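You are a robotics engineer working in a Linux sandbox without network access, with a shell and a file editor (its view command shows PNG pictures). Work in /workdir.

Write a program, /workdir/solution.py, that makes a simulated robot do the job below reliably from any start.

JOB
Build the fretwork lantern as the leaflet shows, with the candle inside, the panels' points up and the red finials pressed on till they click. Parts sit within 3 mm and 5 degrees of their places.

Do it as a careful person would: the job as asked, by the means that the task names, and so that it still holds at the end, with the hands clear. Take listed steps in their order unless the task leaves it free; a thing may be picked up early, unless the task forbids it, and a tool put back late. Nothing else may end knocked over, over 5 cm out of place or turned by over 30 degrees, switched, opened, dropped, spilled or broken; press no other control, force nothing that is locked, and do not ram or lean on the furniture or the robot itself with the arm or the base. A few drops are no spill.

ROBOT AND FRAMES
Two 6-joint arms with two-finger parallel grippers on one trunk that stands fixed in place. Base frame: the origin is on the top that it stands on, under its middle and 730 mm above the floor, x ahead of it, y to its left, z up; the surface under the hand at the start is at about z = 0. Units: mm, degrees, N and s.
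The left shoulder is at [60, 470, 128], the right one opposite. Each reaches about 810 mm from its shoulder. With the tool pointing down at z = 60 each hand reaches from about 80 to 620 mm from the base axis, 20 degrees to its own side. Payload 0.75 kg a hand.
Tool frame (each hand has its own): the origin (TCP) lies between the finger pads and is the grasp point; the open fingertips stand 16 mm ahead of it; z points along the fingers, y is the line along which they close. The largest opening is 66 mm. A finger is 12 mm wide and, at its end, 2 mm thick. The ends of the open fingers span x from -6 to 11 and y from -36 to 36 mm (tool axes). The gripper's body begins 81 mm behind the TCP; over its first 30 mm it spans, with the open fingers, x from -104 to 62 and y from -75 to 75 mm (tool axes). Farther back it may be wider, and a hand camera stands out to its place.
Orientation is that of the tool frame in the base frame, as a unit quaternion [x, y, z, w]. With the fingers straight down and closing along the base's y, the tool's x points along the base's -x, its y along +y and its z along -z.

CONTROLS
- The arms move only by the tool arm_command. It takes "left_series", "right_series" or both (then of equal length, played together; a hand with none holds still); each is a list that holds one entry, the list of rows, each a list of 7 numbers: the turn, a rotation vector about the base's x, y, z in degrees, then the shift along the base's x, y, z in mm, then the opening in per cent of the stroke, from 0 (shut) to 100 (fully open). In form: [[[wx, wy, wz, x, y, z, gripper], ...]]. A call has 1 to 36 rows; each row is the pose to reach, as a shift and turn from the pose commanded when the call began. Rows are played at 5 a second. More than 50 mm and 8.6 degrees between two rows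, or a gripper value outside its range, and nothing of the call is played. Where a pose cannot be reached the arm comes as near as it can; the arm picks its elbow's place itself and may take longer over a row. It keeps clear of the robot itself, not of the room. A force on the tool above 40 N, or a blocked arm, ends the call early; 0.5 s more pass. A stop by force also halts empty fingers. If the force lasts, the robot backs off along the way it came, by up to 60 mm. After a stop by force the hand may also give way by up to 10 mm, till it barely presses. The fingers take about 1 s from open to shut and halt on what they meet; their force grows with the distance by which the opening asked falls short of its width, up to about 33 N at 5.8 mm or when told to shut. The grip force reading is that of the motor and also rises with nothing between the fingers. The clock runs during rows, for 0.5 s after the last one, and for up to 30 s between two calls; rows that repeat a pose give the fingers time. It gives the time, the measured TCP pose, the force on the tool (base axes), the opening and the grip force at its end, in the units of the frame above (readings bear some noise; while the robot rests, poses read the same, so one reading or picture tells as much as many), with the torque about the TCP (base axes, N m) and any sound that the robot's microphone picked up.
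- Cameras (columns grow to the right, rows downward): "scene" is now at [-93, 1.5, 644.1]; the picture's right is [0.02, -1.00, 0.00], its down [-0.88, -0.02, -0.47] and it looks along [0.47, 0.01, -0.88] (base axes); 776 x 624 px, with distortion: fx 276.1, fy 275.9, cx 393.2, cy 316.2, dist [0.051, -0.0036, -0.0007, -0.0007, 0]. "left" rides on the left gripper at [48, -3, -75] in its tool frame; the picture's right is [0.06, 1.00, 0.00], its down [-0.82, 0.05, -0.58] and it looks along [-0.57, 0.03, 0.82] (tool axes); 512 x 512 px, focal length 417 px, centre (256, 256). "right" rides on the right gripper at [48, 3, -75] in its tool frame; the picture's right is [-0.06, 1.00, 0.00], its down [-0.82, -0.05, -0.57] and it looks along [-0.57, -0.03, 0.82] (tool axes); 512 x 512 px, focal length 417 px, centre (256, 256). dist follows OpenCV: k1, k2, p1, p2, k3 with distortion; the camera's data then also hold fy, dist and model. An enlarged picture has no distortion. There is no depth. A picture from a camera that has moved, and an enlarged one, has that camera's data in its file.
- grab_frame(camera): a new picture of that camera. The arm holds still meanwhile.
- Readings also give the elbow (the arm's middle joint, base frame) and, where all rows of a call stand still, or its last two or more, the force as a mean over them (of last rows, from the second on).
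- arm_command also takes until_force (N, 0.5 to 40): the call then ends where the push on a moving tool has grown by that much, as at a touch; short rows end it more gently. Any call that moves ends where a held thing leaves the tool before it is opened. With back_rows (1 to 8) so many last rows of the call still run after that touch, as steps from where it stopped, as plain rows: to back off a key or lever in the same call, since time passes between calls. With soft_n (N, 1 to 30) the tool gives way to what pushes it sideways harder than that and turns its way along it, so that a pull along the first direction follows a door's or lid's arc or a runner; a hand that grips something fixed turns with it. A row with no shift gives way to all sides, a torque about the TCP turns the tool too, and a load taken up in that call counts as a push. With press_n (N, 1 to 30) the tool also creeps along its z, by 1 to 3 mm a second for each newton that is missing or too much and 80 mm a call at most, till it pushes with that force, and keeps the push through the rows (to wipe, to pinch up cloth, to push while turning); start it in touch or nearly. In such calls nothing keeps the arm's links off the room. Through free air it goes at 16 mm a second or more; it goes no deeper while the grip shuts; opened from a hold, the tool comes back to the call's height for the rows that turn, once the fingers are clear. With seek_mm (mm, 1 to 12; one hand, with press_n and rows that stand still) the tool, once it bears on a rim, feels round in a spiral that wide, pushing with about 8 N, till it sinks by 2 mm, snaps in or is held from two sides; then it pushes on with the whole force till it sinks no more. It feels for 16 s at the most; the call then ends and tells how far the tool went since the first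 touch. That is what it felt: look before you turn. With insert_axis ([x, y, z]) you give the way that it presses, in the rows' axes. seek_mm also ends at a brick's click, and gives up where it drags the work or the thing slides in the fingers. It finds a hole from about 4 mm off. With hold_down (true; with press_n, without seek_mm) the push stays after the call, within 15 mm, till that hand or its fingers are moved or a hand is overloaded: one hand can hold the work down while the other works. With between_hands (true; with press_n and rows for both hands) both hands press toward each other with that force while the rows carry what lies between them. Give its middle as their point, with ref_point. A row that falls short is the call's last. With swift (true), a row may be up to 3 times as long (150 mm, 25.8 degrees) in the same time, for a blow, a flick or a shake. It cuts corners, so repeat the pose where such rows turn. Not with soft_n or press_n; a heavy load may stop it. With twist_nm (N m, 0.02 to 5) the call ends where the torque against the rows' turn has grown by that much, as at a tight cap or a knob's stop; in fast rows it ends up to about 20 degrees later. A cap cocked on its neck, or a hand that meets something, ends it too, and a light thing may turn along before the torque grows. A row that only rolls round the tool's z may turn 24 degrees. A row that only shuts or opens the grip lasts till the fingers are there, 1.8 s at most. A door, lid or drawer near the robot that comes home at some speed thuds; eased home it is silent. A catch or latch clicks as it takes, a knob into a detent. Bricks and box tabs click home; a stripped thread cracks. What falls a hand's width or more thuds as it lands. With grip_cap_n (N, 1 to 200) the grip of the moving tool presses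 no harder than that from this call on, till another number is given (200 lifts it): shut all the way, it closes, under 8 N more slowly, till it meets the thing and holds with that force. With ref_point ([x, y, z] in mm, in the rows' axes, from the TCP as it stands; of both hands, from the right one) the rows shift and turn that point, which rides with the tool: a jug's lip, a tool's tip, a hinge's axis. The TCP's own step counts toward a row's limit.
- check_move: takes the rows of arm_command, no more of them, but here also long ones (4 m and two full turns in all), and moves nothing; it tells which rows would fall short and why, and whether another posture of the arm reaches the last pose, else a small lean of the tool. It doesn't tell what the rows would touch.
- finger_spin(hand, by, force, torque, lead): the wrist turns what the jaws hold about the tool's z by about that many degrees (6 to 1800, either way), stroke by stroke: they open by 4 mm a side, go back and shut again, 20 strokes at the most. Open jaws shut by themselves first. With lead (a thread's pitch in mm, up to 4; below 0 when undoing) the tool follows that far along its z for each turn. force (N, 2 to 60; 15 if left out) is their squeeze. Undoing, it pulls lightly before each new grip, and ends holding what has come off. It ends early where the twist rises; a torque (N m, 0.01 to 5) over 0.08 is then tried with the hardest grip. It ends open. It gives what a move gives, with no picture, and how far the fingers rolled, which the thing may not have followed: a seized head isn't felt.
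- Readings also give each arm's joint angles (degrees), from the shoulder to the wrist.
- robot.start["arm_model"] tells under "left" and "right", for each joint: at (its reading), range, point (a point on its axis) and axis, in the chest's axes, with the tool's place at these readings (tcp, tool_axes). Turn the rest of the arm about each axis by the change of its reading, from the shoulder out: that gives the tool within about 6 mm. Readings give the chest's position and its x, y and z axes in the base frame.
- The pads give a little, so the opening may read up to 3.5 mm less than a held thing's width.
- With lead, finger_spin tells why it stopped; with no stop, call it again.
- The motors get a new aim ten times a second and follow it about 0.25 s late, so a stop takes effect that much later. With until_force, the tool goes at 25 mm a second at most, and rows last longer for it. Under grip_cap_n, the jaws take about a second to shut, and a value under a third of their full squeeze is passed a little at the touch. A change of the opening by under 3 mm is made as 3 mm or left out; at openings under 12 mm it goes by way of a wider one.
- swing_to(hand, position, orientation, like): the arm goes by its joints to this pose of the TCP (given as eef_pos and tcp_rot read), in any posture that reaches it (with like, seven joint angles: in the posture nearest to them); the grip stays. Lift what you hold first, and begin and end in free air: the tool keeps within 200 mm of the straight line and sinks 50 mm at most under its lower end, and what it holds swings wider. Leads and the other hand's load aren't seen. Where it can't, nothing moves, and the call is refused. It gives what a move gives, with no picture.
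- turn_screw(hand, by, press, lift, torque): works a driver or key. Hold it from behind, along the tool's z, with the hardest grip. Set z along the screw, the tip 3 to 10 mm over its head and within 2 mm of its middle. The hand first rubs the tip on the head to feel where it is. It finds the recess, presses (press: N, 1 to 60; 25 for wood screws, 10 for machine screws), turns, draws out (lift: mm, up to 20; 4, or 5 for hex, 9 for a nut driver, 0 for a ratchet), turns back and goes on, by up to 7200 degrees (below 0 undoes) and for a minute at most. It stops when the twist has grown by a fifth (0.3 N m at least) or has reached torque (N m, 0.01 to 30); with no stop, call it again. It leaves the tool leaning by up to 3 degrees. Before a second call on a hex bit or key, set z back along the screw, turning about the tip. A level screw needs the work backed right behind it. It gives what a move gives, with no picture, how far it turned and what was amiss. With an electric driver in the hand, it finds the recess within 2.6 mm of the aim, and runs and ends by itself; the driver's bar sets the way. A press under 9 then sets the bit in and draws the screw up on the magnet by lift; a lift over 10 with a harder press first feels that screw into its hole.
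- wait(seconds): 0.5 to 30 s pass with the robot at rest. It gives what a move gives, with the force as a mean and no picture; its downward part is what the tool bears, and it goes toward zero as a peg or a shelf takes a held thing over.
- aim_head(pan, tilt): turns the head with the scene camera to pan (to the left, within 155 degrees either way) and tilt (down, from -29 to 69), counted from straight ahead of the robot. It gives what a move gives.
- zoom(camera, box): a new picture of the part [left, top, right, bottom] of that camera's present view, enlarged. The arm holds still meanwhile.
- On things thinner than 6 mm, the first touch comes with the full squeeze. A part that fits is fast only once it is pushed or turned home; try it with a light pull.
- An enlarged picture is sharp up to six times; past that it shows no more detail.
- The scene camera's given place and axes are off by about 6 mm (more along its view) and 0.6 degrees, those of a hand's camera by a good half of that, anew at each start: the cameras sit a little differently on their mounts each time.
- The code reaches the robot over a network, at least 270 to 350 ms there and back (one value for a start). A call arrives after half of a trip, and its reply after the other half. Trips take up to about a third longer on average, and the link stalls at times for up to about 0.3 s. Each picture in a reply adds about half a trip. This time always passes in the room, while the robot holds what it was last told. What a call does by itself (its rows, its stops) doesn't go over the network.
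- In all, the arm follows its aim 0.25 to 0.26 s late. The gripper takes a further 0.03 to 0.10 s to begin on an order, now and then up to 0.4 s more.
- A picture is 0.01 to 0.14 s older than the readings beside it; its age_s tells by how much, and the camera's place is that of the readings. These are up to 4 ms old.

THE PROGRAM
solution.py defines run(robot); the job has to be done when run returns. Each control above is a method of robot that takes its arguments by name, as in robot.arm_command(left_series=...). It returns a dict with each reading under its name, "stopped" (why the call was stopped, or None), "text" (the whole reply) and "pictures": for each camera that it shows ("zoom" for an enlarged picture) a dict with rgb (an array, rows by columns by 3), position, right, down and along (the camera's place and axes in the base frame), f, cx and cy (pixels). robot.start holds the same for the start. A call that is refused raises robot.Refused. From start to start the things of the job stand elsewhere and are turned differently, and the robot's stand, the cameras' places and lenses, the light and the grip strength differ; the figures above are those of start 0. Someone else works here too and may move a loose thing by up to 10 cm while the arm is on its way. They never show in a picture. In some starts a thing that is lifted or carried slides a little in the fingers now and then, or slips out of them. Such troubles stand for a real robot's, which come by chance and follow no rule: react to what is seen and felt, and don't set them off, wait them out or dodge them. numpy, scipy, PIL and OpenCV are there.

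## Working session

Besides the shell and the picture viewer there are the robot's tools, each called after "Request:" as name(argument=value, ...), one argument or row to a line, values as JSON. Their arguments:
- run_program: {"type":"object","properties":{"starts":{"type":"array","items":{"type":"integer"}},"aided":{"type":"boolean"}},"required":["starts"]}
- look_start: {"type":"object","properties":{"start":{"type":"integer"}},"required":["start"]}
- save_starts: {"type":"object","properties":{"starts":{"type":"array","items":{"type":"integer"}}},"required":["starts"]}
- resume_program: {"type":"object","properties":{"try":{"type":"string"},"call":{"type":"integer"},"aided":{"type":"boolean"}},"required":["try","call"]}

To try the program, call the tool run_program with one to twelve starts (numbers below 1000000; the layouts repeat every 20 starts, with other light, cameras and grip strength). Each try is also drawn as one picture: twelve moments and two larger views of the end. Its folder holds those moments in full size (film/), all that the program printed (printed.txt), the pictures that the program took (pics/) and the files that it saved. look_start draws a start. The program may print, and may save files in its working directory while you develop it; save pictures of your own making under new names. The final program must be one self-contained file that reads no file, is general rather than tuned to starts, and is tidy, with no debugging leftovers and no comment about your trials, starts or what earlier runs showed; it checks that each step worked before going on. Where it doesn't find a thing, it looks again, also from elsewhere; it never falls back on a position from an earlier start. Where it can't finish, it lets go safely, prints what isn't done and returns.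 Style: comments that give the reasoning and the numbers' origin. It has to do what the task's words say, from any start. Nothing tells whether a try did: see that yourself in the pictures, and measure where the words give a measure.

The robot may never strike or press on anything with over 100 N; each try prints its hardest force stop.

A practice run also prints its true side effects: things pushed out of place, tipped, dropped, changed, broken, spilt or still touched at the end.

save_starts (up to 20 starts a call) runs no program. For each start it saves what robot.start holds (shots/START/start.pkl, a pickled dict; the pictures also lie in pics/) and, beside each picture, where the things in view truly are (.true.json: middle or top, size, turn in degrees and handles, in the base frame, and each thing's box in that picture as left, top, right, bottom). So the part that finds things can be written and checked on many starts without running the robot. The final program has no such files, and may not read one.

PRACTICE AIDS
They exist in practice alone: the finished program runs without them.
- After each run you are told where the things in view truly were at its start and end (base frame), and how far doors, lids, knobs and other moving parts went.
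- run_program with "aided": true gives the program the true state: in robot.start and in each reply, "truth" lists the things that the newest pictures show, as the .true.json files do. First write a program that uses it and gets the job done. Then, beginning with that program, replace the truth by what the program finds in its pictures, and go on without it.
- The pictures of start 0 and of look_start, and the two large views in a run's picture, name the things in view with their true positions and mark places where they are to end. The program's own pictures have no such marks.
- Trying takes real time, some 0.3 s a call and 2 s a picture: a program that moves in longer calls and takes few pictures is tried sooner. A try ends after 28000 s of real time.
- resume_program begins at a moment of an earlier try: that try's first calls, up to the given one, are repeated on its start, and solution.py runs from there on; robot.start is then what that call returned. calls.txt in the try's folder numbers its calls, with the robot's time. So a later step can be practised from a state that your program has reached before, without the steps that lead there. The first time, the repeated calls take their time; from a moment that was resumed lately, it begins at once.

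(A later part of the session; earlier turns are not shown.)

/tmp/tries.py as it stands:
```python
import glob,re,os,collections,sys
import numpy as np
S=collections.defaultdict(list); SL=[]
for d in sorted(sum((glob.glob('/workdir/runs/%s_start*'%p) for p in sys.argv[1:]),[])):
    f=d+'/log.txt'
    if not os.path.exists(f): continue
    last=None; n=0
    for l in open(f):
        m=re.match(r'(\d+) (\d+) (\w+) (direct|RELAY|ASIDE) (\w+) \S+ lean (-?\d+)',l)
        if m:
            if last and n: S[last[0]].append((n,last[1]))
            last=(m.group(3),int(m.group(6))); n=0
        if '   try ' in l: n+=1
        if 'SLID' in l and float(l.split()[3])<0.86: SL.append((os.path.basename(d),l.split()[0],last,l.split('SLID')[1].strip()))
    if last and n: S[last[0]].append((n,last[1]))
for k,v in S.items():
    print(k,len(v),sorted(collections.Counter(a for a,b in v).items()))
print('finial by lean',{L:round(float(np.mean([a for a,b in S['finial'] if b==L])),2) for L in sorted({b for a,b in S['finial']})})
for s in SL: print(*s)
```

Request:
run_program(
  starts=[122,140,141,143,144,145,146,147,148,149,150,151],
)

```text
start 122: the program ran to its end; ended at 1358 s after 599 calls; force stops 0; side effects: none; picture: runs/056_start122/film.png
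truly, at the start (base frame, mm): lantern foot middle [163.0, 17.0, 11.0], turned 131.0 degrees; grooved post middle [173.0, 336.0, 75.0], turned 0.0 degrees; fretwork panel middle [303.0, 322.0, 56.0], turned 0.0 degrees; grooved post middle [173.0, 282.0, 75.0], turned 90.0 degrees; fretwork panel middle [303.0, 268.0, 56.0], turned 0.0 degrees; grooved post middle [173.0, 228.0, 75.0], turned -90.0 degrees; fretwork panel middle [303.0, 218.0, 56.0], turned 0.0 degrees; grooved post middle [173.0, 174.0, 75.0], turned 0.0 degrees; fretwork panel middle [303.0, 168.0, 56.0], turned 0.0 degrees; brass candle cup middle [142.0, -193.0, 7.0], turned 7.0 degrees; votive candle middle [295.0, -44.0, 20.0], turned 117.0 degrees; lantern roof middle [348.0, -155.0, 17.0], turned -90.0 degrees; brass cowl middle [345.0, -299.0, 20.0], turned 136.0 degrees; wooden finial middle [20.0, -196.0, 12.0], turned -27.0 degrees; wooden finial middle [249.0, -227.0, 12.0], turned 117.0 degrees; wooden finial middle [288.0, 101.0, 12.0], turned 123.0 degrees
truly, at the end (base frame, mm): lantern foot middle [271.0, 58.0, 11.0], turned 80.0 degrees; grooved post middle [234.0, 112.0, 77.0], turned 80.0 degrees; grooved post middle [309.0, 5.0, 77.0], turned -100.0 degrees; fretwork panel middle [226.0, 66.0, 74.0], turned -100.0 degrees; grooved post middle [218.0, 21.0, 77.0], turned 170.0 degrees; lantern roof middle [272.0, 59.0, 132.0], turned 170.0 degrees; brass cowl middle [271.0, 59.0, 150.0], turned 171.0 degrees; wooden finial middle [218.0, 21.0, 149.0], turned -37.0 degrees; wooden finial middle [234.0, 112.0, 149.0], turned 108.0 degrees; wooden finial middle [309.0, 5.0, 149.0], turned -157.0 degrees; wooden finial middle [325.0, 96.0, 149.0], turned -50.0 degrees
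The lantern is built.

start 140: the program ran to its end; ended at 1329 s after 616 calls; force stops 0; side effects: none; picture: runs/056_start140/film.png
truly, at the start (base frame, mm): lantern foot middle [220.0, 24.0, 11.0], turned 168.0 degrees; grooved post middle [173.0, 336.0, 75.0], turned 0.0 degrees; fretwork panel middle [303.0, 322.0, 56.0], turned 0.0 degrees; grooved post middle [173.0, 282.0, 75.0], turned 90.0 degrees; fretwork panel middle [303.0, 268.0, 56.0], turned 0.0 degrees; grooved post middle [173.0, 228.0, 75.0], turned -90.0 degrees; fretwork panel middle [303.0, 218.0, 56.0], turned 0.0 degrees; grooved post middle [173.0, 174.0, 75.0], turned 0.0 degrees; fretwork panel middle [303.0, 168.0, 56.0], turned 0.0 degrees; brass candle cup middle [429.0, -285.0, 7.0], turned 40.0 degrees; votive candle middle [160.0, -102.0, 20.0], turned -34.0 degrees; lantern roof middle [348.0, -155.0, 17.0], turned -90.0 degrees; brass cowl middle [40.0, -316.0, 20.0], turned -137.0 degrees; wooden finial middle [341.0, -352.0, 12.0], turned -132.0 degrees; wooden finial middle [384.0, 98.0, 12.0], turned -40.0 degrees; wooden finial middle [362.0, 46.0, 12.0], turned -123.0 degrees
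truly, at the end (base frame, mm): lantern foot middle [241.0, 57.0, 11.0], turned 149.0 degrees; fretwork panel middle [281.0, 33.0, 74.0], turned 58.0 degrees; grooved post middle [225.0, 120.0, 77.0], turned 59.0 degrees; grooved post middle [257.0, -6.0, 77.0], turned -121.0 degrees; fretwork panel middle [202.0, 81.0, 74.0], turned 59.0 degrees; grooved post middle [178.0, 41.0, 77.0], turned 149.0 degrees; fretwork panel middle [217.0, 17.0, 74.0], turned -31.0 degrees; lantern roof middle [240.0, 56.0, 132.0], turned -31.0 degrees; brass cowl middle [241.0, 57.0, 150.0], turned 147.0 degrees; wooden finial middle [178.0, 41.0, 149.0], turned -105.0 degrees; wooden finial middle [225.0, 120.0, 149.0], turned -152.0 degrees; wooden finial middle [304.0, 73.0, 149.0], turned -145.0 degrees; wooden finial middle [257.0, -6.0, 149.0], turned 177.0 degrees
Trouble: the lantern isn't where it was.
The lantern is built.

start 141: the program ran to its end; ended at 1313 s after 569 calls; force stops 0; side effects: none; picture: runs/056_start141/film.png
truly, at the start (base frame, mm): lantern foot middle [342.0, 39.0, 11.0], turned 165.0 degrees; grooved post middle [273.0, 336.0, 75.0], turned 0.0 degrees; fretwork panel middle [403.0, 322.0, 56.0], turned 0.0 degrees; grooved post middle [273.0, 282.0, 75.0], turned 90.0 degrees; fretwork panel middle [403.0, 268.0, 56.0], turned 0.0 degrees; grooved post middle [273.0, 228.0, 75.0], turned -90.0 degrees; fretwork panel middle [403.0, 218.0, 56.0], turned 0.0 degrees; grooved post middle [273.0, 174.0, 75.0], turned 0.0 degrees; fretwork panel middle [403.0, 168.0, 56.0], turned 0.0 degrees; brass candle cup middle [96.0, 53.0, 7.0], turned -50.0 degrees; votive candle middle [109.0, -230.0, 20.0], turned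 85.0 degrees; lantern roof middle [418.0, -128.0, 15.0], turned -89.0 degrees; brass cowl middle [216.0, -140.0, 20.0], turned 118.0 degrees; wooden finial middle [280.0, -270.0, 12.0], turned -18.0 degrees; wooden finial middle [342.0, -265.0, 12.0], turned 111.0 degrees; wooden finial middle [435.0, -312.0, 12.0], turned -131.0 degrees
truly, at the end (base frame, mm): lantern foot middle [259.0, 41.0, 11.0], turned 160.0 degrees; grooved post middle [287.0, -18.0, 77.0], turned -110.0 degrees; fretwork panel middle [244.0, -2.0, 74.0], turned 160.0 degrees; grooved post middle [200.0, 13.0, 77.0], turned 160.0 degrees; fretwork panel middle [303.0, 25.0, 74.0], turned 70.0 degrees; grooved post middle [318.0, 69.0, 77.0], turned -20.0 degrees; fretwork panel middle [274.0, 84.0, 74.0], turned -20.0 degrees; grooved post middle [231.0, 100.0, 77.0], turned 70.0 degrees; fretwork panel middle [216.0, 57.0, 74.0], turned -110.0 degrees; brass candle cup middle [259.0, 42.0, 24.0], turned -85.0 degrees; votive candle middle [259.0, 42.0, 40.0], turned 80.0 degrees; lantern roof middle [259.0, 41.0, 132.0], turned -109.0 degrees; brass cowl middle [259.0, 41.0, 150.0], turned 51.0 degrees; wooden finial middle [231.0, 100.0, 149.0], turned 7.0 degrees; wooden finial middle [318.0, 69.0, 149.0], turned 109.0 degrees; wooden finial middle [200.0, 13.0, 149.0], turned -139.0 degrees
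The lantern is built.

start 143: the program ran to its end; ended at 1351 s after 606 calls; force stops 0; side effects: none; picture: runs/056_start143/film.png
truly, at the start (base frame, mm): lantern foot middle [228.0, 40.0, 11.0], turned -85.0 degrees; grooved post middle [173.0, 336.0, 75.0], turned 0.0 degrees; fretwork panel middle [303.0, 322.0, 56.0], turned 0.0 degrees; grooved post middle [173.0, 282.0, 75.0], turned 90.0 degrees; fretwork panel middle [303.0, 268.0, 56.0], turned 0.0 degrees; grooved post middle [173.0, 228.0, 75.0], turned -90.0 degrees; fretwork panel middle [303.0, 218.0, 56.0], turned 0.0 degrees; grooved post middle [173.0, 174.0, 75.0], turned 0.0 degrees; fretwork panel middle [303.0, 168.0, 56.0], turned 0.0 degrees; brass candle cup middle [177.0, -354.0, 7.0], turned -34.0 degrees; votive candle middle [339.0, -47.0, 20.0], turned 141.0 degrees; lantern roof middle [348.0, -155.0, 17.0], turned -90.0 degrees; brass cowl middle [20.0, -289.0, 20.0], turned 144.0 degrees; wooden finial middle [98.0, -332.0, 12.0], turned -17.0 degrees; wooden finial middle [27.0, -76.0, 12.0], turned -121.0 degrees; wooden finial middle [82.0, -84.0, 12.0], turned 78.0 degrees
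truly, at the end (base frame, mm): lantern foot middle [243.0, 36.0, 11.0], turned -111.0 degrees; grooved post middle [184.0, 9.0, 77.0], turned 159.0 degrees; fretwork panel middle [287.0, 20.0, 74.0], turned 70.0 degrees; grooved post middle [217.0, 95.0, 77.0], turned 70.0 degrees; fretwork panel middle [260.0, 80.0, 74.0], turned -21.0 degrees; grooved post middle [270.0, -23.0, 77.0], turned -110.0 degrees; fretwork panel middle [201.0, 53.0, 74.0], turned -110.0 degrees; grooved post middle [302.0, 64.0, 77.0], turned -21.0 degrees; fretwork panel middle [228.0, -7.0, 74.0], turned 160.0 degrees; brass candle cup middle [244.0, 37.0, 24.0], turned -85.0 degrees; votive candle middle [243.0, 37.0, 40.0], turned 120.0 degrees; lantern roof middle [244.0, 36.0, 132.0], turned -111.0 degrees; brass cowl middle [244.0, 35.0, 150.0], turned 108.0 degrees; wooden finial middle [302.0, 64.0, 149.0], turned -144.0 degrees; wooden finial middle [184.0, 9.0, 149.0], turned 173.0 degrees; wooden finial middle [217.0, 96.0, 149.0], turned 41.0 degrees
Trouble: the right arm was stopped: out of reach.
The lantern is built.

start 144: the program ran to its end; ended at 1419 s after 628 calls; force stops 0; side effects: none; picture: runs/056_start144/film.png
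truly, at the start (base frame, mm): lantern foot middle [274.0, 1.0, 11.0], turned -96.0 degrees; grooved post middle [173.0, 336.0, 75.0], turned 0.0 degrees; fretwork panel middle [303.0, 322.0, 56.0], turned 0.0 degrees; grooved post middle [173.0, 282.0, 75.0], turned 90.0 degrees; fretwork panel middle [303.0, 268.0, 56.0], turned 0.0 degrees; grooved post middle [173.0, 228.0, 75.0], turned -90.0 degrees; fretwork panel middle [303.0, 218.0, 56.0], turned 0.0 degrees; grooved post middle [173.0, 174.0, 75.0], turned 0.0 degrees; fretwork panel middle [303.0, 168.0, 56.0], turned 0.0 degrees; brass candle cup middle [117.0, -346.0, 7.0], turned -74.0 degrees; votive candle middle [205.0, -247.0, 20.0], turned -50.0 degrees; lantern roof middle [348.0, -155.0, 17.0], turned -90.0 degrees; brass cowl middle [454.0, -298.0, 20.0], turned -39.0 degrees; wooden finial middle [153.0, -104.0, 12.0], turned -131.0 degrees; wooden finial middle [80.0, -181.0, 12.0], turned 163.0 degrees; wooden finial middle [104.0, -286.0, 12.0], turned 137.0 degrees
truly, at the end (base frame, mm): lantern foot middle [282.0, 41.0, 11.0], turned -111.0 degrees; grooved post middle [342.0, 68.0, 77.0], turned -21.0 degrees; fretwork panel middle [325.0, 24.0, 74.0], turned 70.0 degrees; grooved post middle [255.0, 100.0, 77.0], turned 70.0 degrees; fretwork panel middle [299.0, 84.0, 74.0], turned -21.0 degrees; grooved post middle [309.0, -18.0, 77.0], turned -111.0 degrees; fretwork panel middle [240.0, 57.0, 74.0], turned -111.0 degrees; grooved post middle [223.0, 14.0, 77.0], turned 159.0 degrees; fretwork panel middle [266.0, -3.0, 74.0], turned 159.0 degrees; brass candle cup middle [283.0, 42.0, 24.0], turned -170.0 degrees; votive candle middle [283.0, 42.0, 40.0], turned -117.0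 degrees; lantern roof middle [282.0, 41.0, 132.0], turned -21.0 degrees; brass cowl middle [281.0, 40.0, 150.0], turned 15.0 degrees; wooden finial middle [255.0, 100.0, 149.0], turned -142.0 degrees; wooden finial middle [223.0, 14.0, 149.0], turned 157.0 degrees; wooden finial middle [342.0, 68.0, 149.0], turned 11.0 degrees
Trouble: the right arm was stopped: stopped in row 8 (right hand): the held thing left the tool; the commanded pose is now the measured one.
Trouble: the fingers didn't close on the finial.
The lantern is built.

start 145: the program ran to its end; ended at 1569 s after 718 calls; force stops 0; side effects: none; picture: runs/056_start145/film.png
truly, at the start (base frame, mm): lantern foot middle [108.0, 209.0, 11.0], turned 134.0 degrees; grooved post middle [223.0, 286.0, 75.0], turned 0.0 degrees; fretwork panel middle [353.0, 272.0, 56.0], turned 0.0 degrees; grooved post middle [223.0, 232.0, 75.0], turned 90.0 degrees; fretwork panel middle [353.0, 218.0, 56.0], turned 0.0 degrees; grooved post middle [223.0, 178.0, 75.0], turned -90.0 degrees; fretwork panel middle [353.0, 168.0, 56.0], turned 0.0 degrees; grooved post middle [223.0, 124.0, 75.0], turned 0.0 degrees; fretwork panel middle [353.0, 118.0, 56.0], turned 0.0 degrees; brass candle cup middle [241.0, -238.0, 7.0], turned 68.0 degrees; votive candle middle [386.0, -37.0, 20.0], turned 10.0 degrees; lantern roof middle [398.0, -205.0, 17.0], turned -90.0 degrees; brass cowl middle [91.0, -244.0, 20.0], turned 33.0 degrees; wooden finial middle [300.0, -401.0, 12.0], turned 104.0 degrees; wooden finial middle [326.0, 63.0, 12.0], turned -43.0 degrees; wooden finial middle [257.0, 38.0, 12.0], turned -90.0 degrees
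truly, at the end (base frame, mm): lantern foot middle [288.0, 4.0, 11.0], turned -31.0 degrees; grooved post middle [272.0, 68.0, 77.0], turned 59.0 degrees; fretwork panel middle [328.0, -20.0, 74.0], turned 59.0 degrees; grooved post middle [225.0, -12.0, 77.0], turned 149.0 degrees; fretwork panel middle [265.0, -36.0, 74.0], turned 149.0 degrees; grooved post middle [351.0, 20.0, 77.0], turned -31.0 degrees; fretwork panel middle [312.0, 44.0, 74.0], turned -31.0 degrees; grooved post middle [304.0, -59.0, 77.0], turned -121.0 degrees; fretwork panel middle [248.0, 27.0, 74.0], turned 59.0 degrees; brass candle cup middle [288.0, 5.0, 24.0], turned 83.0 degrees; votive candle middle [288.0, 6.0, 40.0], turned 25.0 degrees; lantern roof middle [288.0, 4.0, 132.0], turned -31.0 degrees; brass cowl middle [289.0, 4.0, 150.0], turned 5.0 degrees; wooden finial middle [304.0, -59.0, 149.0], turned -166.0 degrees; wooden finial middle [351.0, 20.0, 149.0], turned -74.0 degrees; wooden finial middle [225.0, -12.0, 149.0], turned 17.0 degrees
Trouble: the left arm was stopped: stopped in row 10 (left hand): the held thing left the tool; the commanded pose is now the measured one.
Trouble: the panel has swung round in the fingers.
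Trouble: the panel can't be put in its place as it is held.
The lantern is built.

start 146: the program ran to its end; ended at 1441 s after 627 calls; force stops 0; side effects: none; picture: runs/056_start146/film.png
truly, at the start (base frame, mm): lantern foot middle [190.0, 42.0, 11.0], turned -89.0 degrees; grooved post middle [173.0, 336.0, 75.0], turned 0.0 degrees; fretwork panel middle [303.0, 322.0, 56.0], turned 0.0 degrees; grooved post middle [173.0, 282.0, 75.0], turned 90.0 degrees; fretwork panel middle [303.0, 268.0, 56.0], turned 0.0 degrees; grooved post middle [173.0, 228.0, 75.0], turned -90.0 degrees; fretwork panel middle [303.0, 218.0, 56.0], turned 0.0 degrees; grooved post middle [173.0, 174.0, 75.0], turned 0.0 degrees; fretwork panel middle [303.0, 168.0, 56.0], turned 0.0 degrees; brass candle cup middle [66.0, -161.0, 7.0], turned -152.0 degrees; votive candle middle [150.0, -76.0, 20.0], turned 18.0 degrees; lantern roof middle [348.0, -155.0, 17.0], turned -90.0 degrees; brass cowl middle [316.0, 22.0, 20.0], turned 96.0 degrees; wooden finial middle [222.0, -220.0, 12.0], turned 128.0 degrees; wooden finial middle [165.0, -340.0, 12.0], turned -39.0 degrees; wooden finial middle [252.0, -292.0, 12.0], turned 70.0 degrees
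truly, at the end (base frame, mm): lantern foot middle [244.0, 34.0, 11.0], turned -31.0 degrees; grooved post middle [259.0, -29.0, 77.0], turned -121.0 degrees; grooved post middle [181.0, 18.0, 77.0], turned 149.0 degrees; fretwork panel middle [205.0, 58.0, 74.0], turned 59.0 degrees; fretwork panel middle [220.0, -6.0, 74.0], turned -31.0 degrees; grooved post middle [229.0, 97.0, 77.0], turned 59.0 degrees; lantern roof middle [244.0, 33.0, 132.0], turned -31.0 degrees; brass cowl middle [243.0, 33.0, 150.0], turned 11.0 degrees; wooden finial middle [229.0, 97.0, 149.0], turned 128.0 degrees; wooden finial middle [181.0, 18.0, 149.0], turned -114.0 degrees; wooden finial middle [259.0, -29.0, 149.0], turned 85.0 degrees; wooden finial middle [307.0, 49.0, 149.0], turned 70.0 degrees
Trouble: the right arm was stopped: stopped in row 12 (right hand): the held thing left the tool; the commanded pose is now the measured one.
The lantern is built.

start 147: the program ran to its end; ended at 1331 s after 588 calls; force stops 0; side effects: none; picture: runs/056_start147/film.png
truly, at the start (base frame, mm): lantern foot middle [175.0, -36.0, 11.0], turned 37.0 degrees; grooved post middle [173.0, 336.0, 75.0], turned 0.0 degrees; fretwork panel middle [303.0, 322.0, 56.0], turned 0.0 degrees; grooved post middle [173.0, 282.0, 75.0], turned 90.0 degrees; fretwork panel middle [303.0, 268.0, 56.0], turned 0.0 degrees; grooved post middle [173.0, 228.0, 75.0], turned -90.0 degrees; fretwork panel middle [303.0, 218.0, 56.0], turned 0.0 degrees; grooved post middle [173.0, 174.0, 75.0], turned 0.0 degrees; fretwork panel middle [303.0, 168.0, 56.0], turned 0.0 degrees; brass candle cup middle [203.0, -280.0, 7.0], turned 0.0 degrees; votive candle middle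 [109.0, -173.0, 20.0], turned 37.0 degrees; lantern roof middle [359.0, -154.0, 17.0], turned -94.0 degrees; brass cowl middle [272.0, -381.0, 20.0], turned 103.0 degrees; wooden finial middle [-10.0, -204.0, 12.0], turned -68.0 degrees; wooden finial middle [18.0, 91.0, 12.0], turned 13.0 degrees; wooden finial middle [47.0, -130.0, 12.0], turned 5.0 degrees
truly, at the end (base frame, mm): lantern foot middle [259.0, 44.0, 11.0], turned 70.0 degrees; grooved post middle [317.0, 72.0, 77.0], turned -20.0 degrees; fretwork panel middle [302.0, 28.0, 74.0], turned 70.0 degrees; grooved post middle [231.0, 103.0, 77.0], turned 70.0 degrees; fretwork panel middle [274.0, 87.0, 74.0], turned -20.0 degrees; grooved post middle [286.0, -15.0, 77.0], turned -110.0 degrees; fretwork panel middle [215.0, 60.0, 74.0], turned -110.0 degrees; grooved post middle [200.0, 16.0, 77.0], turned 160.0 degrees; fretwork panel middle [243.0, 0.0, 74.0], turned 160.0 degrees; brass candle cup middle [259.0, 44.0, 24.0], turned -4.0 degrees; votive candle middle [259.0, 45.0, 40.0], turned -27.0 degrees; lantern roof middle [258.0, 44.0, 132.0], turned -110.0 degrees; brass cowl middle [259.0, 44.0, 150.0], turned 150.0 degrees; wooden finial middle [199.0, 16.0, 149.0], turned -131.0 degrees; wooden finial middle [286.0, -15.0, 149.0], turned 67.0 degrees; wooden finial middle [231.0, 103.0, 149.0], turned -30.0 degrees
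The lantern is built.

start 148: the program ran to its end; ended at 1309 s after 557 calls; force stops 0; side effects: none; picture: runs/056_start148/film.png
truly, at the start (base frame, mm): lantern foot middle [345.0, 14.0, 11.0], turned 114.0 degrees; grooved post middle [273.0, 336.0, 75.0], turned 0.0 degrees; fretwork panel middle [403.0, 322.0, 56.0], turned 0.0 degrees; grooved post middle [273.0, 282.0, 75.0], turned 90.0 degrees; fretwork panel middle [403.0, 268.0, 56.0], turned 0.0 degrees; grooved post middle [273.0, 228.0, 75.0], turned -90.0 degrees; fretwork panel middle [403.0, 218.0, 56.0], turned 0.0 degrees; grooved post middle [273.0, 174.0, 75.0], turned 0.0 degrees; fretwork panel middle [403.0, 168.0, 56.0], turned 0.0 degrees; brass candle cup middle [71.0, -155.0, 7.0], turned 108.0 degrees; votive candle middle [243.0, -334.0, 20.0], turned 145.0 degrees; lantern roof middle [394.0, -205.0, 14.0], turned -97.0 degrees; brass cowl middle [530.0, -343.0, 20.0], turned 41.0 degrees; wooden finial middle [77.0, 145.0, 12.0], turned -52.0 degrees; wooden finial middle [157.0, -76.0, 12.0], turned 97.0 degrees; wooden finial middle [263.0, -252.0, 12.0], turned 37.0 degrees
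truly, at the end (base frame, mm): lantern foot middle [270.0, 45.0, 11.0], turned 160.0 degrees; grooved post middle [211.0, 18.0, 77.0], turned 160.0 degrees; fretwork panel middle [313.0, 30.0, 74.0], turned 70.0 degrees; grooved post middle [243.0, 104.0, 77.0], turned 70.0 degrees; fretwork panel middle [286.0, 88.0, 74.0], turned -20.0 degrees; grooved post middle [297.0, -14.0, 77.0], turned -111.0 degrees; fretwork panel middle [227.0, 62.0, 74.0], turned 69.0 degrees; grooved post middle [329.0, 72.0, 77.0], turned -20.0 degrees; fretwork panel middle [254.0, 2.0, 74.0], turned 160.0 degrees; brass candle cup middle [270.0, 46.0, 24.0], turned 86.0 degrees; votive candle middle [271.0, 46.0, 40.0], turned 155.0 degrees; lantern roof middle [270.0, 45.0, 132.0], turned 160.0 degrees; brass cowl middle [270.0, 46.0, 150.0], turned 97.0 degrees; wooden finial middle [211.0, 18.0, 149.0], turned -66.0 degrees; wooden finial middle [243.0, 104.0, 149.0], turned 61.0 degrees; wooden finial middle [297.0, -14.0, 149.0], turned 38.0 degrees
The lantern is built.

start 149: the program ran to its end; ended at 1326 s after 603 calls; force stops 0; side effects: none; picture: runs/056_start149/film.png
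truly, at the start (base frame, mm): lantern foot middle [109.0, 232.0, 11.0], turned -30.0 degrees; grooved post middle [273.0, 336.0, 75.0], turned 0.0 degrees; fretwork panel middle [403.0, 322.0, 56.0], turned 0.0 degrees; grooved post middle [273.0, 282.0, 75.0], turned 90.0 degrees; fretwork panel middle [403.0, 268.0, 56.0], turned 0.0 degrees; grooved post middle [273.0, 228.0, 75.0], turned -90.0 degrees; fretwork panel middle [403.0, 218.0, 56.0], turned 0.0 degrees; grooved post middle [273.0, 174.0, 75.0], turned 0.0 degrees; fretwork panel middle [403.0, 168.0, 56.0], turned 0.0 degrees; brass candle cup middle [414.0, 57.0, 7.0], turned -171.0 degrees; votive candle middle [163.0, -150.0, 20.0], turned -67.0 degrees; lantern roof middle [454.0, -182.0, 17.0], turned -88.0 degrees; brass cowl middle [367.0, -318.0, 20.0], turned 157.0 degrees; wooden finial middle [475.0, 126.0, 12.0], turned 69.0 degrees; wooden finial middle [227.0, -300.0, 12.0], turned 180.0 degrees; wooden finial middle [398.0, -16.0, 12.0], turned 169.0 degrees
truly, at the end (base frame, mm): lantern foot middle [261.0, 51.0, 11.0], turned -20.0 degrees; grooved post middle [202.0, 24.0, 77.0], turned 160.0 degrees; fretwork panel middle [305.0, 35.0, 74.0], turned 69.0 degrees; grooved post middle [234.0, 111.0, 77.0], turned 69.0 degrees; grooved post middle [288.0, -8.0, 77.0], turned -111.0 degrees; fretwork panel middle [218.0, 67.0, 74.0], turned -110.0 degrees; fretwork panel middle [245.0, 8.0, 74.0], turned -20.0 degrees; votive candle middle [262.0, 52.0, 40.0], turned -102.0 degrees; lantern roof middle [261.0, 51.0, 132.0], turned -110.0 degrees; brass cowl middle [261.0, 51.0, 150.0], turned -163.0 degrees; wooden finial middle [320.0, 78.0, 149.0], turned 99.0 degrees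; wooden finial middle [288.0, -8.0, 149.0], turned 158.0 degrees; wooden finial middle [234.0, 111.0, 149.0], turned 43.0 degrees; wooden finial middle [202.0, 24.0, 149.0], turned 117.0 degrees; sliding fretwork lid middle [156.0, 790.0, 22.0], turned -90.0 degrees
The lantern is built.

start 150: the program ran to its end; ended at 1501 s after 683 calls; force stops 0; side effects: none; picture: runs/056_start150/film.png
truly, at the start (base frame, mm): lantern foot middle [246.0, 8.0, 11.0], turned -93.0 degrees; grooved post middle [173.0, 336.0, 75.0], turned 0.0 degrees; fretwork panel middle [303.0, 322.0, 56.0], turned 0.0 degrees; grooved post middle [173.0, 282.0, 75.0], turned 90.0 degrees; fretwork panel middle [303.0, 268.0, 56.0], turned 0.0 degrees; grooved post middle [173.0, 228.0, 75.0], turned -90.0 degrees; fretwork panel middle [303.0, 218.0, 56.0], turned 0.0 degrees; grooved post middle [173.0, 174.0, 75.0], turned 0.0 degrees; fretwork panel middle [303.0, 168.0, 56.0], turned 0.0 degrees; brass candle cup middle [42.0, -166.0, 7.0], turned -49.0 degrees; votive candle middle [383.0, 9.0, 20.0], turned 137.0 degrees; lantern roof middle [348.0, -155.0, 17.0], turned -90.0 degrees; brass cowl middle [207.0, -284.0, 20.0], turned -100.0 degrees; wooden finial middle [230.0, -186.0, 12.0], turned 90.0 degrees; wooden finial middle [116.0, 14.0, 12.0], turned -22.0 degrees; wooden finial middle [76.0, -34.0, 12.0], turned 59.0 degrees
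truly, at the end (base frame, mm): lantern foot middle [262.0, 43.0, 11.0], turned -109.0 degrees; grooved post middle [204.0, 14.0, 77.0], turned 161.0 degrees; grooved post middle [234.0, 101.0, 77.0], turned 71.0 degrees; grooved post middle [291.0, -16.0, 77.0], turned -109.0 degrees; fretwork panel middle [219.0, 57.0, 74.0], turned -109.0 degrees; fretwork panel middle [248.0, -1.0, 74.0], turned 161.0 degrees; votive candle middle [263.0, 41.0, 40.0], turned 132.0 degrees; lantern roof middle [263.0, 43.0, 132.0], turned -19.0 degrees; brass cowl middle [264.0, 43.0, 150.0], turned -75.0 degrees; wooden finial middle [291.0, -16.0, 149.0], turned 57.0 degrees; wooden finial middle [321.0, 71.0, 149.0], turned -90.0 degrees; wooden finial middle [204.0, 14.0, 149.0], turned 120.0 degrees; wooden finial middle [234.0, 101.0, 149.0], turned 158.0 degrees
Trouble: neither arm can bring the finial to its place.
The lantern is built.

start 151: the program ran to its end; ended at 2022 s after 963 calls; force stops 0; side effects: none; picture: runs/056_start151/film.png
truly, at the start (base frame, mm): lantern foot middle [419.0, -57.0, 11.0], turned -92.0 degrees; grooved post middle [273.0, 236.0, 75.0], turned 0.0 degrees; fretwork panel middle [403.0, 222.0, 56.0], turned 0.0 degrees; grooved post middle [273.0, 182.0, 75.0], turned 90.0 degrees; fretwork panel middle [403.0, 168.0, 56.0], turned 0.0 degrees; grooved post middle [273.0, 128.0, 75.0], turned -90.0 degrees; fretwork panel middle [403.0, 118.0, 56.0], turned 0.0 degrees; grooved post middle [273.0, 74.0, 75.0], turned 0.0 degrees; fretwork panel middle [403.0, 68.0, 56.0], turned 0.0 degrees; brass candle cup middle [247.0, -23.0, 7.0], turned 142.0 degrees; votive candle middle [228.0, -223.0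, 20.0], turned -68.0 degrees; lantern roof middle [448.0, -255.0, 17.0], turned -90.0 degrees; brass cowl middle [40.0, -187.0, 20.0], turned 37.0 degrees; wooden finial middle [397.0, -350.0, 12.0], turned 55.0 degrees; wooden finial middle [248.0, -130.0, 12.0], turned -13.0 degrees; wooden finial middle [325.0, -399.0, 12.0], turned -145.0 degrees
truly, at the end (base frame, mm): lantern foot middle [161.0, 184.0, 11.0], turned -99.0 degrees; grooved post middle [123.0, 237.0, 77.0], turned 81.0 degrees; fretwork panel middle [116.0, 193.0, 74.0], turned 80.0 degrees; grooved post middle [108.0, 147.0, 77.0], turned 170.0 degrees; fretwork panel middle [154.0, 139.0, 74.0], turned -9.0 degrees; grooved post middle [199.0, 132.0, 77.0], turned -99.0 degrees; fretwork panel middle [207.0, 178.0, 74.0], turned -99.0 degrees; grooved post middle [214.0, 223.0, 77.0], turned -9.0 degrees; fretwork panel middle [169.0, 230.0, 74.0], turned -9.0 degrees; votive candle middle [163.0, 184.0, 40.0], turned -64.0 degrees; lantern roof middle [161.0, 185.0, 132.0], turned 171.0 degrees; brass cowl middle [162.0, 186.0, 150.0], turned -14.0 degrees; wooden finial middle [214.0, 223.0, 149.0], turned 172.0 degrees; wooden finial middle [123.0, 238.0, 149.0], turned 21.0 degrees; wooden finial middle [199.0, 132.0, 149.0], turned -169.0 degrees; wooden finial middle [108.0, 147.0, 149.0], turned -113.0 degrees
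Trouble: the lantern isn't where it was.
Trouble: the finial won't go into its place.
Trouble: the finial won't go into its place.
Trouble: the lantern isn't where it was.
Trouble: the lantern isn't where it was.
The lantern is built.
```

```bash
cd /workdir; grep -n "TROUBLE\|checkpoint\|lantern \|site\|direct\|RELAY" runs/056_start151/log.txt | cut -c1-170 | tail -48; python3 /tmp/tries.py 056
```

```text
45:84 242 checkpoint place_foot0
46:84 242 cup direct left 0.3 lean 0 [250.7, -23.5, -0.4, -0.1, 0.2, -45.0] [166.3, 187.6, 18.1, -0.0, -0.0, -69.7]
59:109 302 checkpoint install1
60:109 302 candle direct left 5.6 lean 45 [232.3, -224.0, -0.3, -0.4, -0.2, 75.0] [163.7, 185.1, 20.2, 0.0, 0.0, 80.3]
75:135 359 checkpoint install2
76:135 359 post direct left 0.3 lean 10 [276.9, 235.5, 19.8, 0.1, -0.4, 0.2] [126.6, 237.9, 22.0, 0.0, 0.0, 80.3]
88:156 407 checkpoint install3
89:156 407 post direct left 1.2 lean 20 [277.1, 181.5, 19.9, -0.2, -0.5, 90.2] [111.0, 147.0, 22.0, 0.0, 0.0, 170.3]
102:176 452 checkpoint install4
103:176 452 post direct left 0.0 lean 0 [276.7, 73.2, 20.3, 0.4, -0.3, -90.2] [201.8, 131.5, 22.0, -0.0, -0.0, -99.7]
106:178 459 post direct left 0.0 lean 0 [277.3, 127.5, 19.9, 0.6, -0.3, -90.3] [201.8, 131.5, 22.0, -0.0, -0.0, -99.7]
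118:199 498 checkpoint install5
119:199 498 post direct left 0.0 lean 0 [276.2, 73.5, 20.3, -0.2, 0.1, 0.1] [217.2, 222.3, 22.0, 0.0, 0.0, -9.7]
131:220 538 checkpoint install6
132:220 538 panel direct left 3.1 lean 30 [407.8, 220.0, 2.6, -2.4, -0.1, 0.1] [118.3, 192.4, 22.0, 0.0, 0.0, 80.6]
172:276 658 checkpoint install7
173:276 658 panel direct left 0.6 lean 10 [404.8, 168.8, 4.6, 2.2, 0.5, 0.2] [156.0, 139.4, 22.0, 0.0, 0.0, -9.3]
198:311 741 checkpoint install8
199:311 741 panel direct left 0.3 lean 10 [405.7, 119.2, 4.2, 2.4, 0.2, 0.1] [209.1, 177.4, 22.0, -0.0, -0.0, -99.3]
223:344 821 checkpoint install9
224:344 821 panel direct left 0.5 lean 10 [406.3, 69.6, 4.1, 2.5, 0.1, 0.1] [171.1, 230.1, 22.0, 0.0, 0.0, -9.4]
248:376 900 checkpoint install10
249:376 900 roof RELAY right 9.7 lean 0 [451.8, -255.6, 11.8, 0.3, 0.0, -179.9] [370.0, -80.0, 0.0, -0.0, -0.0, -120.0]
257:394 945 roof direct left 2.6 lean 10 [372.3, -80.0, 2.2, 0.5, 0.9, 60.6] [163.7, 184.6, 127.0, -0.0, -0.0, -99.4]
275:420 1006 checkpoint install11
276:420 1006 finial direct left 1.5 lean 20 [251.5, -131.0, -0.4, 0.1, -1.0, -105.0] [125.5, 237.5, 138.8, -0.0, -0.0, -99.3]
301:457 1077 TROUBLE the lantern isn't where it was
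302:467 1084    lantern 0.77 486 [ 0.29 -0.32  0.12  0.04 -0.01  0.02]
376:565 1253 TROUBLE the finial won't go into its place
377:576 1264    lantern 0.79 506 [ 0.13  0.03  0.14  0.06 -0.01  0.  ]
379:582 1285 finial direct left 0.6 lean 10 [248.9, -21.2, -0.5, -0.1, -0.1, -45.0] [125.9, 236.3, 138.8, 0.0, 0.0, 5.8]
461:684 1456 TROUBLE the finial won't go into its place
462:695 1467    lantern 0.79 463 [ 0.2   0.63  0.1   0.07 -0.02  0.04]
474:714 1510 checkpoint install12
475:714 1510 finial direct left 2.9 lean 30 [189.5, -146.7, -0.4, -1.1, -0.8, 45.0] [111.5, 145.1, 138.8, 0.0, 0.0, 6.0]
496:745 1576 checkpoint install13
497:745 1576 finial direct right 2.7 lean 30 [328.9, -399.7, -0.5, -0.5, -1.0, -45.0] [201.4, 129.8, 138.8, 0.0, 0.0, -69.3]
527:788 1671 checkpoint install14
528:788 1671 finial RELAY right 4.8 lean 0 [400.2, -350.9, -0.6, -0.4, -0.9, -30.0] [310.0, -20.0, 0.0, 0.0, 0.0, 60.0]
535:804 1710 finial direct left 0.3 lean 0 [312.4, -18.5, -0.5, -0.5, -0.6, -74.8] [217.3, 221.2, 138.8, 0.0, 0.0, -54.3]
546:822 1751 TROUBLE the lantern isn't where it was
547:832 1758    lantern 0.83 744 [-0.4  -0.07 -0.31  0.24 -0.22  0.1 ]
553:840 1776 TROUBLE the lantern isn't where it was
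554:850 1783    lantern 0.83 739 [-0.4  -0.03 -0.32  0.25 -0.23  0.12]
556:856 1803 finial direct left 0.3 lean 0 [289.6, 320.3, -1.5, 0.2, 0.5, -30.1] [217.3, 221.2, 138.8, 0.0, 0.0, -54.3]
573:885 1863 checkpoint install15
574:885 1863 cowl direct right 7.0 lean 51 [43.8, -188.0, -0.8, -0.1, -0.1, 165.0] [164.5, 183.3, 130.0, 0.0, 0.0, 125.7]
630:961 2007 checkpoint install16
cup 12 [(1, 10), (2, 2)]
candle 12 [(1, 11), (2, 1)]
post 48 [(1, 24), (2, 13), (3, 7), (4, 3), (6, 1)]
panel 48 [(1, 39), (2, 6), (3, 3)]
roof 12 [(1, 11), (2, 1)]
finial 49 [(1, 40), (2, 7), (11, 1), (13, 1)]
cowl 12 [(1, 10), (2, 1), (6, 1)]
finial by lean {0: 1.2, 10: 2.43, 20: 1.8, 30: 1.43, 38: 1.0, 51: 2.0, 56: 1.0}
056_start140 284 ('panel', 10) 0.85 [  0.68   0.24 -17.22   0.87   2.27  -0.22]
```

View /workdir/runs/056_start151/film.png

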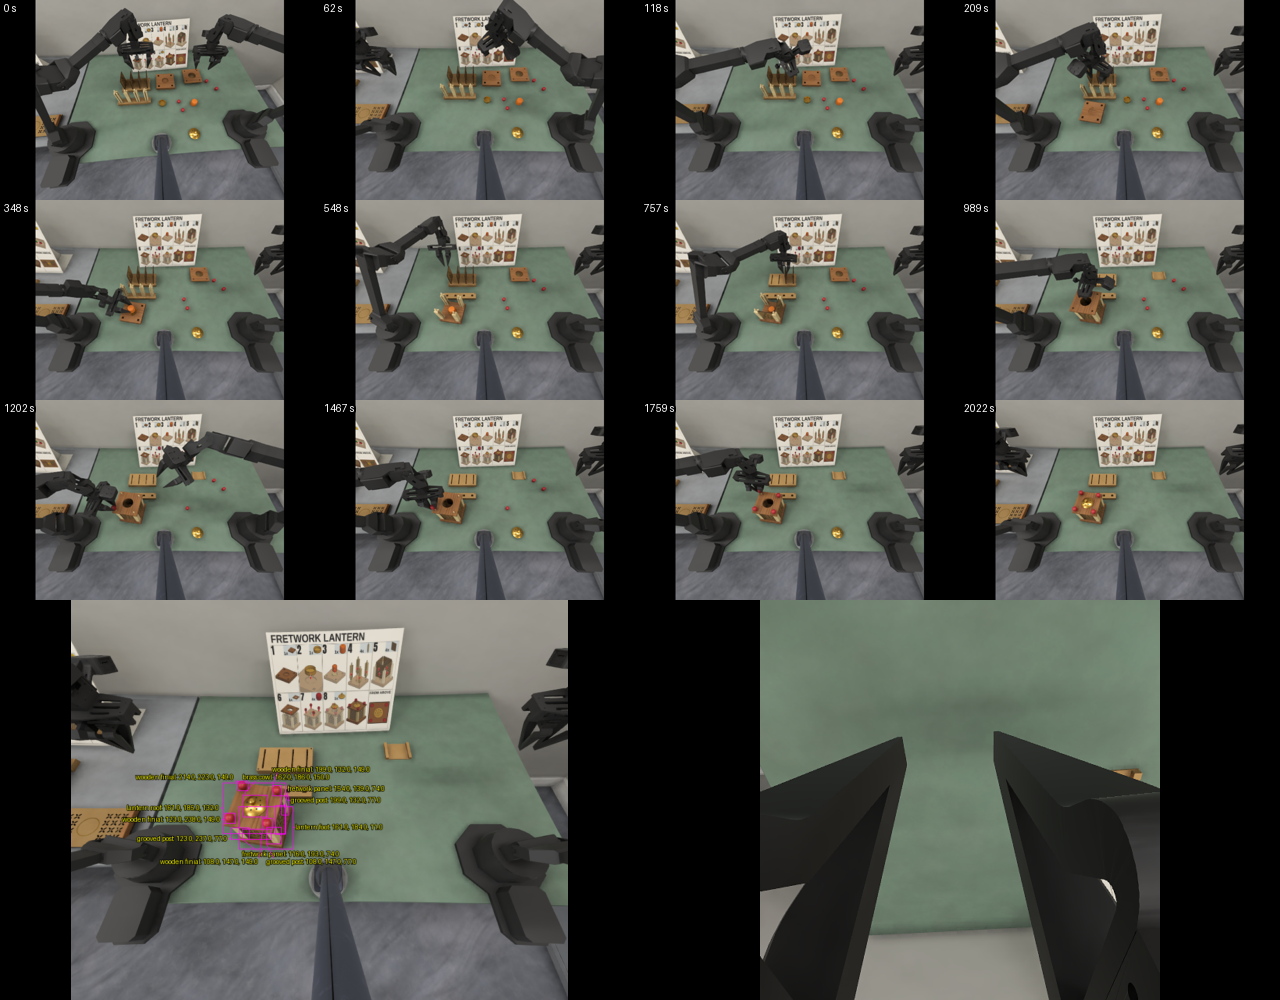

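```bash
cd /workdir && sed -n 276,376p runs/056_start151/log.txt | grep -v settle | cut -c1-210
```

```text
420 1006 finial direct left 1.5 lean 20 [251.5, -131.0, -0.4, 0.1, -1.0, -105.0] [125.5, 237.5, 138.8, -0.0, -0.0, -99.3]
422 1015    seen 0.97 [ 0.16 -1.13 -0.04  0.19  0.08  0.  ]
427 1024    hold [-0.48  0.55  0.04  0.3  -0.19 -0.34] 20.6
430 1030       reconciled [0.83 1.07 0.72] 0.97 0.99
430 1030       guides [ 2.04 -0.05]
430 1030    aim 0 miss [-0.04 -0.67 15.13] turn [ 0.98 -0.84  0.22] reg [ 0.29 -0.12 -0.24]
436 1042       guides [ 2.04 -0.05]
436 1042    try 1 miss [-2.75 -1.89 -1.31] -1.3 turn [-3.2  -0.04 -0.21] F [-0.1, 1.5, 5.9] reg [1.12 0.25 0.66]
439 1046       guides [ 2.04 -0.05]
439 1046    aim 1 miss [-3.86 -1.7   4.55] turn [-1.93 -0.32 -0.13] reg [0.28 0.33 0.64]
445 1057       reconciled [ 0.54 -1.05 -0.5 ] 0.95 0.97
445 1057       guides [ 2.04 -0.05]
445 1057    try 2 miss [-0.45 -0.24 -1.76] -1.8 turn [ 0.21 -0.29 -0.14] F [-1.0, 0.5, 6.2] reg [-0.36 -0.46  0.77]
448 1062       guides [ 2.04 -0.05]
448 1062    aim 2 miss [-2.24  0.51  5.82] turn [ 0.17 -0.23 -0.07] reg [0.44 0.42 0.42]
454 1072       guides [ 2.04 -0.05]
454 1072    try 3 miss [-0.9  -0.32 -2.09] -2.1 turn [ 0.21 -0.23 -0.48] F [-0.6, 0.0, 6.1] reg [ 0.05 -0.83  1.08]
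455 1077    lower 0 3.0 [ 2.17 -5.83  8.91 -2.15 -0.69  0.21] [0.8, 2.6, 13.9]
457 1077 TROUBLE the lantern isn't where it was
467 1084    lantern 0.77 486 [ 0.29 -0.32  0.12  0.04 -0.01  0.02]
470 1092       guides [ 2.04 -0.05]
470 1092    aim 0 miss [-3.04  0.77  9.73] turn [ 0.73 -0.04 -0.3 ] reg [ 0.45 -0.29 -0.44]
475 1102       guides [ 2.04 -0.05]
475 1102    try 1 miss [-0.22 -1.25 -1.05] -1.1 turn [-1.16 -0.28 -0.18] F [-0.7, -0.8, 4.7] reg [0. 0. 0.]
478 1106       guides [ 2.04 -0.05]
478 1106    aim 1 miss [-2.17 -0.83  3.29] turn [-1.9  -0.21 -0.13] reg [0.01 0.25 0.57]
483 1115       guides [ 2.04 -0.05]
483 1115    try 2 miss [-0.64  0.62 -1.53] -1.5 turn [ 0.44 -0.44 -0.11] F [-0.7, -0.2, 6.4] reg [-0.25 -0.45  0.8 ]
486 1119       guides [ 2.04 -0.05]
486 1119    aim 2 miss [-0.96  0.97  4.94] turn [ 0.67 -0.62 -0.09] reg [0.08 0.59 0.66]
492 1131       guides [ 2.04 -0.05]
492 1131    try 3 miss [-0.44 -0.18 -1.53] -1.5 turn [-1.05 -0.2   0.04] F [-0.2, 0.3, 6.0] reg [ 0.12 -0.03  0.83]
493 1135    lookout -0.78 [ 100.78 -313.58  166.94] 18
497 1142       reg 0.61/111 [ 0.13  0.13 -0.61] 0.59/288 [-0.14 -0.34 -0.22] 0.68/249 [-0.03 -0.03  0.33]
497 1142       guides [ 2.04 -0.05]
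497 1142    aim 3 miss [-1.57 -0.23  5.17] turn [-0.2  -0.35  0.35] reg [ 0.15  0.01 -0.56]
504 1154       reg 0.55/105 [ 0.19 -0.63  0.01] 0.55/262 [ 0.12 -1.09 -0.05] 0.55/233 [ 0.16 -0.02  0.06]
504 1154       guides [ 2.04 -0.05]
504 1154    try 4 miss [-0.5  -0.58 -0.91] -0.9 turn [-1.02 -0.29  0.12] F [-0.3, 1.2, 4.9] reg [0. 0. 0.]
508 1159       reg 0.66/112 [ 0.21  0.56 -0.29] 0.60/288 [-0.05 -0.22 -0.28] 0.66/259 [-0.01 -0.01  0.32]
508 1159       guides [ 2.04 -0.05]
508 1159    aim 4 miss [-1.46 -0.15  5.59] turn [-2.45 -0.1   0.38] reg [ 0.13  0.41 -0.26]
513 1167       reg 0.64/104 [-0.13 -0.29  1.19] 0.54/262 [ 0.02 -1.11 -0.02] 0.62/223 [-0.2  -0.39 -0.3 ]
513 1167       guides [ 2.04 -0.05]
513 1167    try 5 miss [ 0.1   0.88 -1.58] -1.6 turn [ 0.63 -0.4  -0.29] F [-0.3, 1.9, 8.1] reg [-0.09 -0.3   1.2 ]
517 1172       reg 0.64/112 [ 0.52  0.94 -0.36] 0.61/288 [-0.01 -0.19 -0.28] 0.69/253 [-0.01 -0.02  0.4 ]
517 1172       guides [ 2.04 -0.05]
517 1172    aim 5 miss [-0.66 -0.05  4.97] turn [-0.86 -0.26 -0.57] reg [ 0.41  0.76 -0.32]
523 1183       reg 0.62/104 [ 0.09 -0.69  1.15] 0.55/264 [ 0.05 -0.96 -0.12] 0.63/221 [-0.47 -0.65 -0.44]
523 1183       guides [ 2.04 -0.05]
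523 1183    try 6 miss [ 0.28  0.24 -1.3 ] -1.3 turn [-0.23 -0.36 -0.29] F [-0.9, -0.6, 6.5] reg [ 0.23 -0.71  1.19]
527 1188       reg 0.64/113 [ 0.3   0.72 -0.27] 0.59/289 [-0.15 -0.21 -0.27] 0.70/237 [-0.02 -0.02  0.3 ]
527 1188       guides [ 2.04 -0.05]
527 1188    aim 6 miss [-0.89 -1.44  5.06] turn [-0.71  0.07 -0.01] reg [ 0.23  0.58 -0.23]
534 1201       reg 0.63/103 [ 0.1  -0.44  1.01] 0.54/265 [ 0.18 -0.68 -0.15] 0.67/213 [-0.13 -0.45 -0.41]
534 1201       guides [ 2.04 -0.05]
534 1201    try 7 miss [-0.23 -0.15 -1.48] -1.5 turn [-2.11  0.17  0.01] F [0.1, 0.2, 6.1] reg [ 0.34 -0.37  1.05]
538 1206       reg 0.70/113 [ 0.43  0.87 -0.34] 0.60/288 [ 0.02 -0.19 -0.14] 0.68/240 [-0.05 -0.04  0.4 ]
538 1206       guides [ 2.04 -0.05]
538 1206    aim 7 miss [-1.33 -0.18  4.62] turn [-0.79 -0.24 -0.14] reg [ 0.41  0.71 -0.29]
544 1216       reg 0.65/105 [0.28 0.55 0.9 ] 0.57/266 [ 0.38  0.17 -0.16] 0.67/211 [-0.04  0.35 -0.06]
544 1216       guides [ 2.04 -0.05]
544 1216    try 8 miss [-0.26  0.16 -1.31] -1.3 turn [-1.25 -0.19  0.19] F [-0.6, 0.2, 6.7] reg [0.41 0.58 0.92]
548 1222       reg 0.62/118 [ 0.74  0.55 -0.8 ] 0.61/288 [ 0.5  -0.07  0.04] 0.71/249 [0.06 0.01 0.19]
548 1222       guides [ 2.04 -0.05]
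548 1222    aim 8 miss [-1.22  0.27  5.63] turn [ 0.21 -0.21  0.16] reg [ 0.86  0.51 -0.75]
555 1234       reg 0.67/105 [ 0.2  -0.05  1.  ] 0.55/264 [ 0.61 -0.47 -0.14] 0.63/219 [ 0.25 -0.06 -0.14]
555 1234       guides [ 2.04 -0.05]
555 1234    try 9 miss [ 0.2 -0.6 -1.6] -1.6 turn [-2.17  0.03  0.09] F [-1.0, 0.2, 6.1] reg [ 0.28 -0.03  1.01]
559 1239       reg 0.61/114 [ 0.41  0.77 -0.09] 0.60/288 [-0.03 -0.3  -0.18] 0.72/246 [0.01 0.05 0.13]
559 1239       guides [ 2.04 -0.05]
559 1239    aim 9 miss [-0.12 -0.97  5.74] turn [-1.54 -0.02  0.17] reg [ 0.38  0.65 -0.06]
564 1247       reg 0.66/105 [ 0.04 -0.3   1.04] 0.55/266 [ 0.04 -0.82 -0.19] 0.61/213 [-0.2  -0.42 -0.12]
564 1247       guides [ 2.04 -0.05]
564 1247    try 10 miss [ 0.29 -0.19 -1.62] -1.6 turn [-1.22 -0.26  0.03] F [-0.5, 0.6, 5.4] reg [ 0.14 -0.33  1.07]
565 1253 TROUBLE the finial won't go into its place
```

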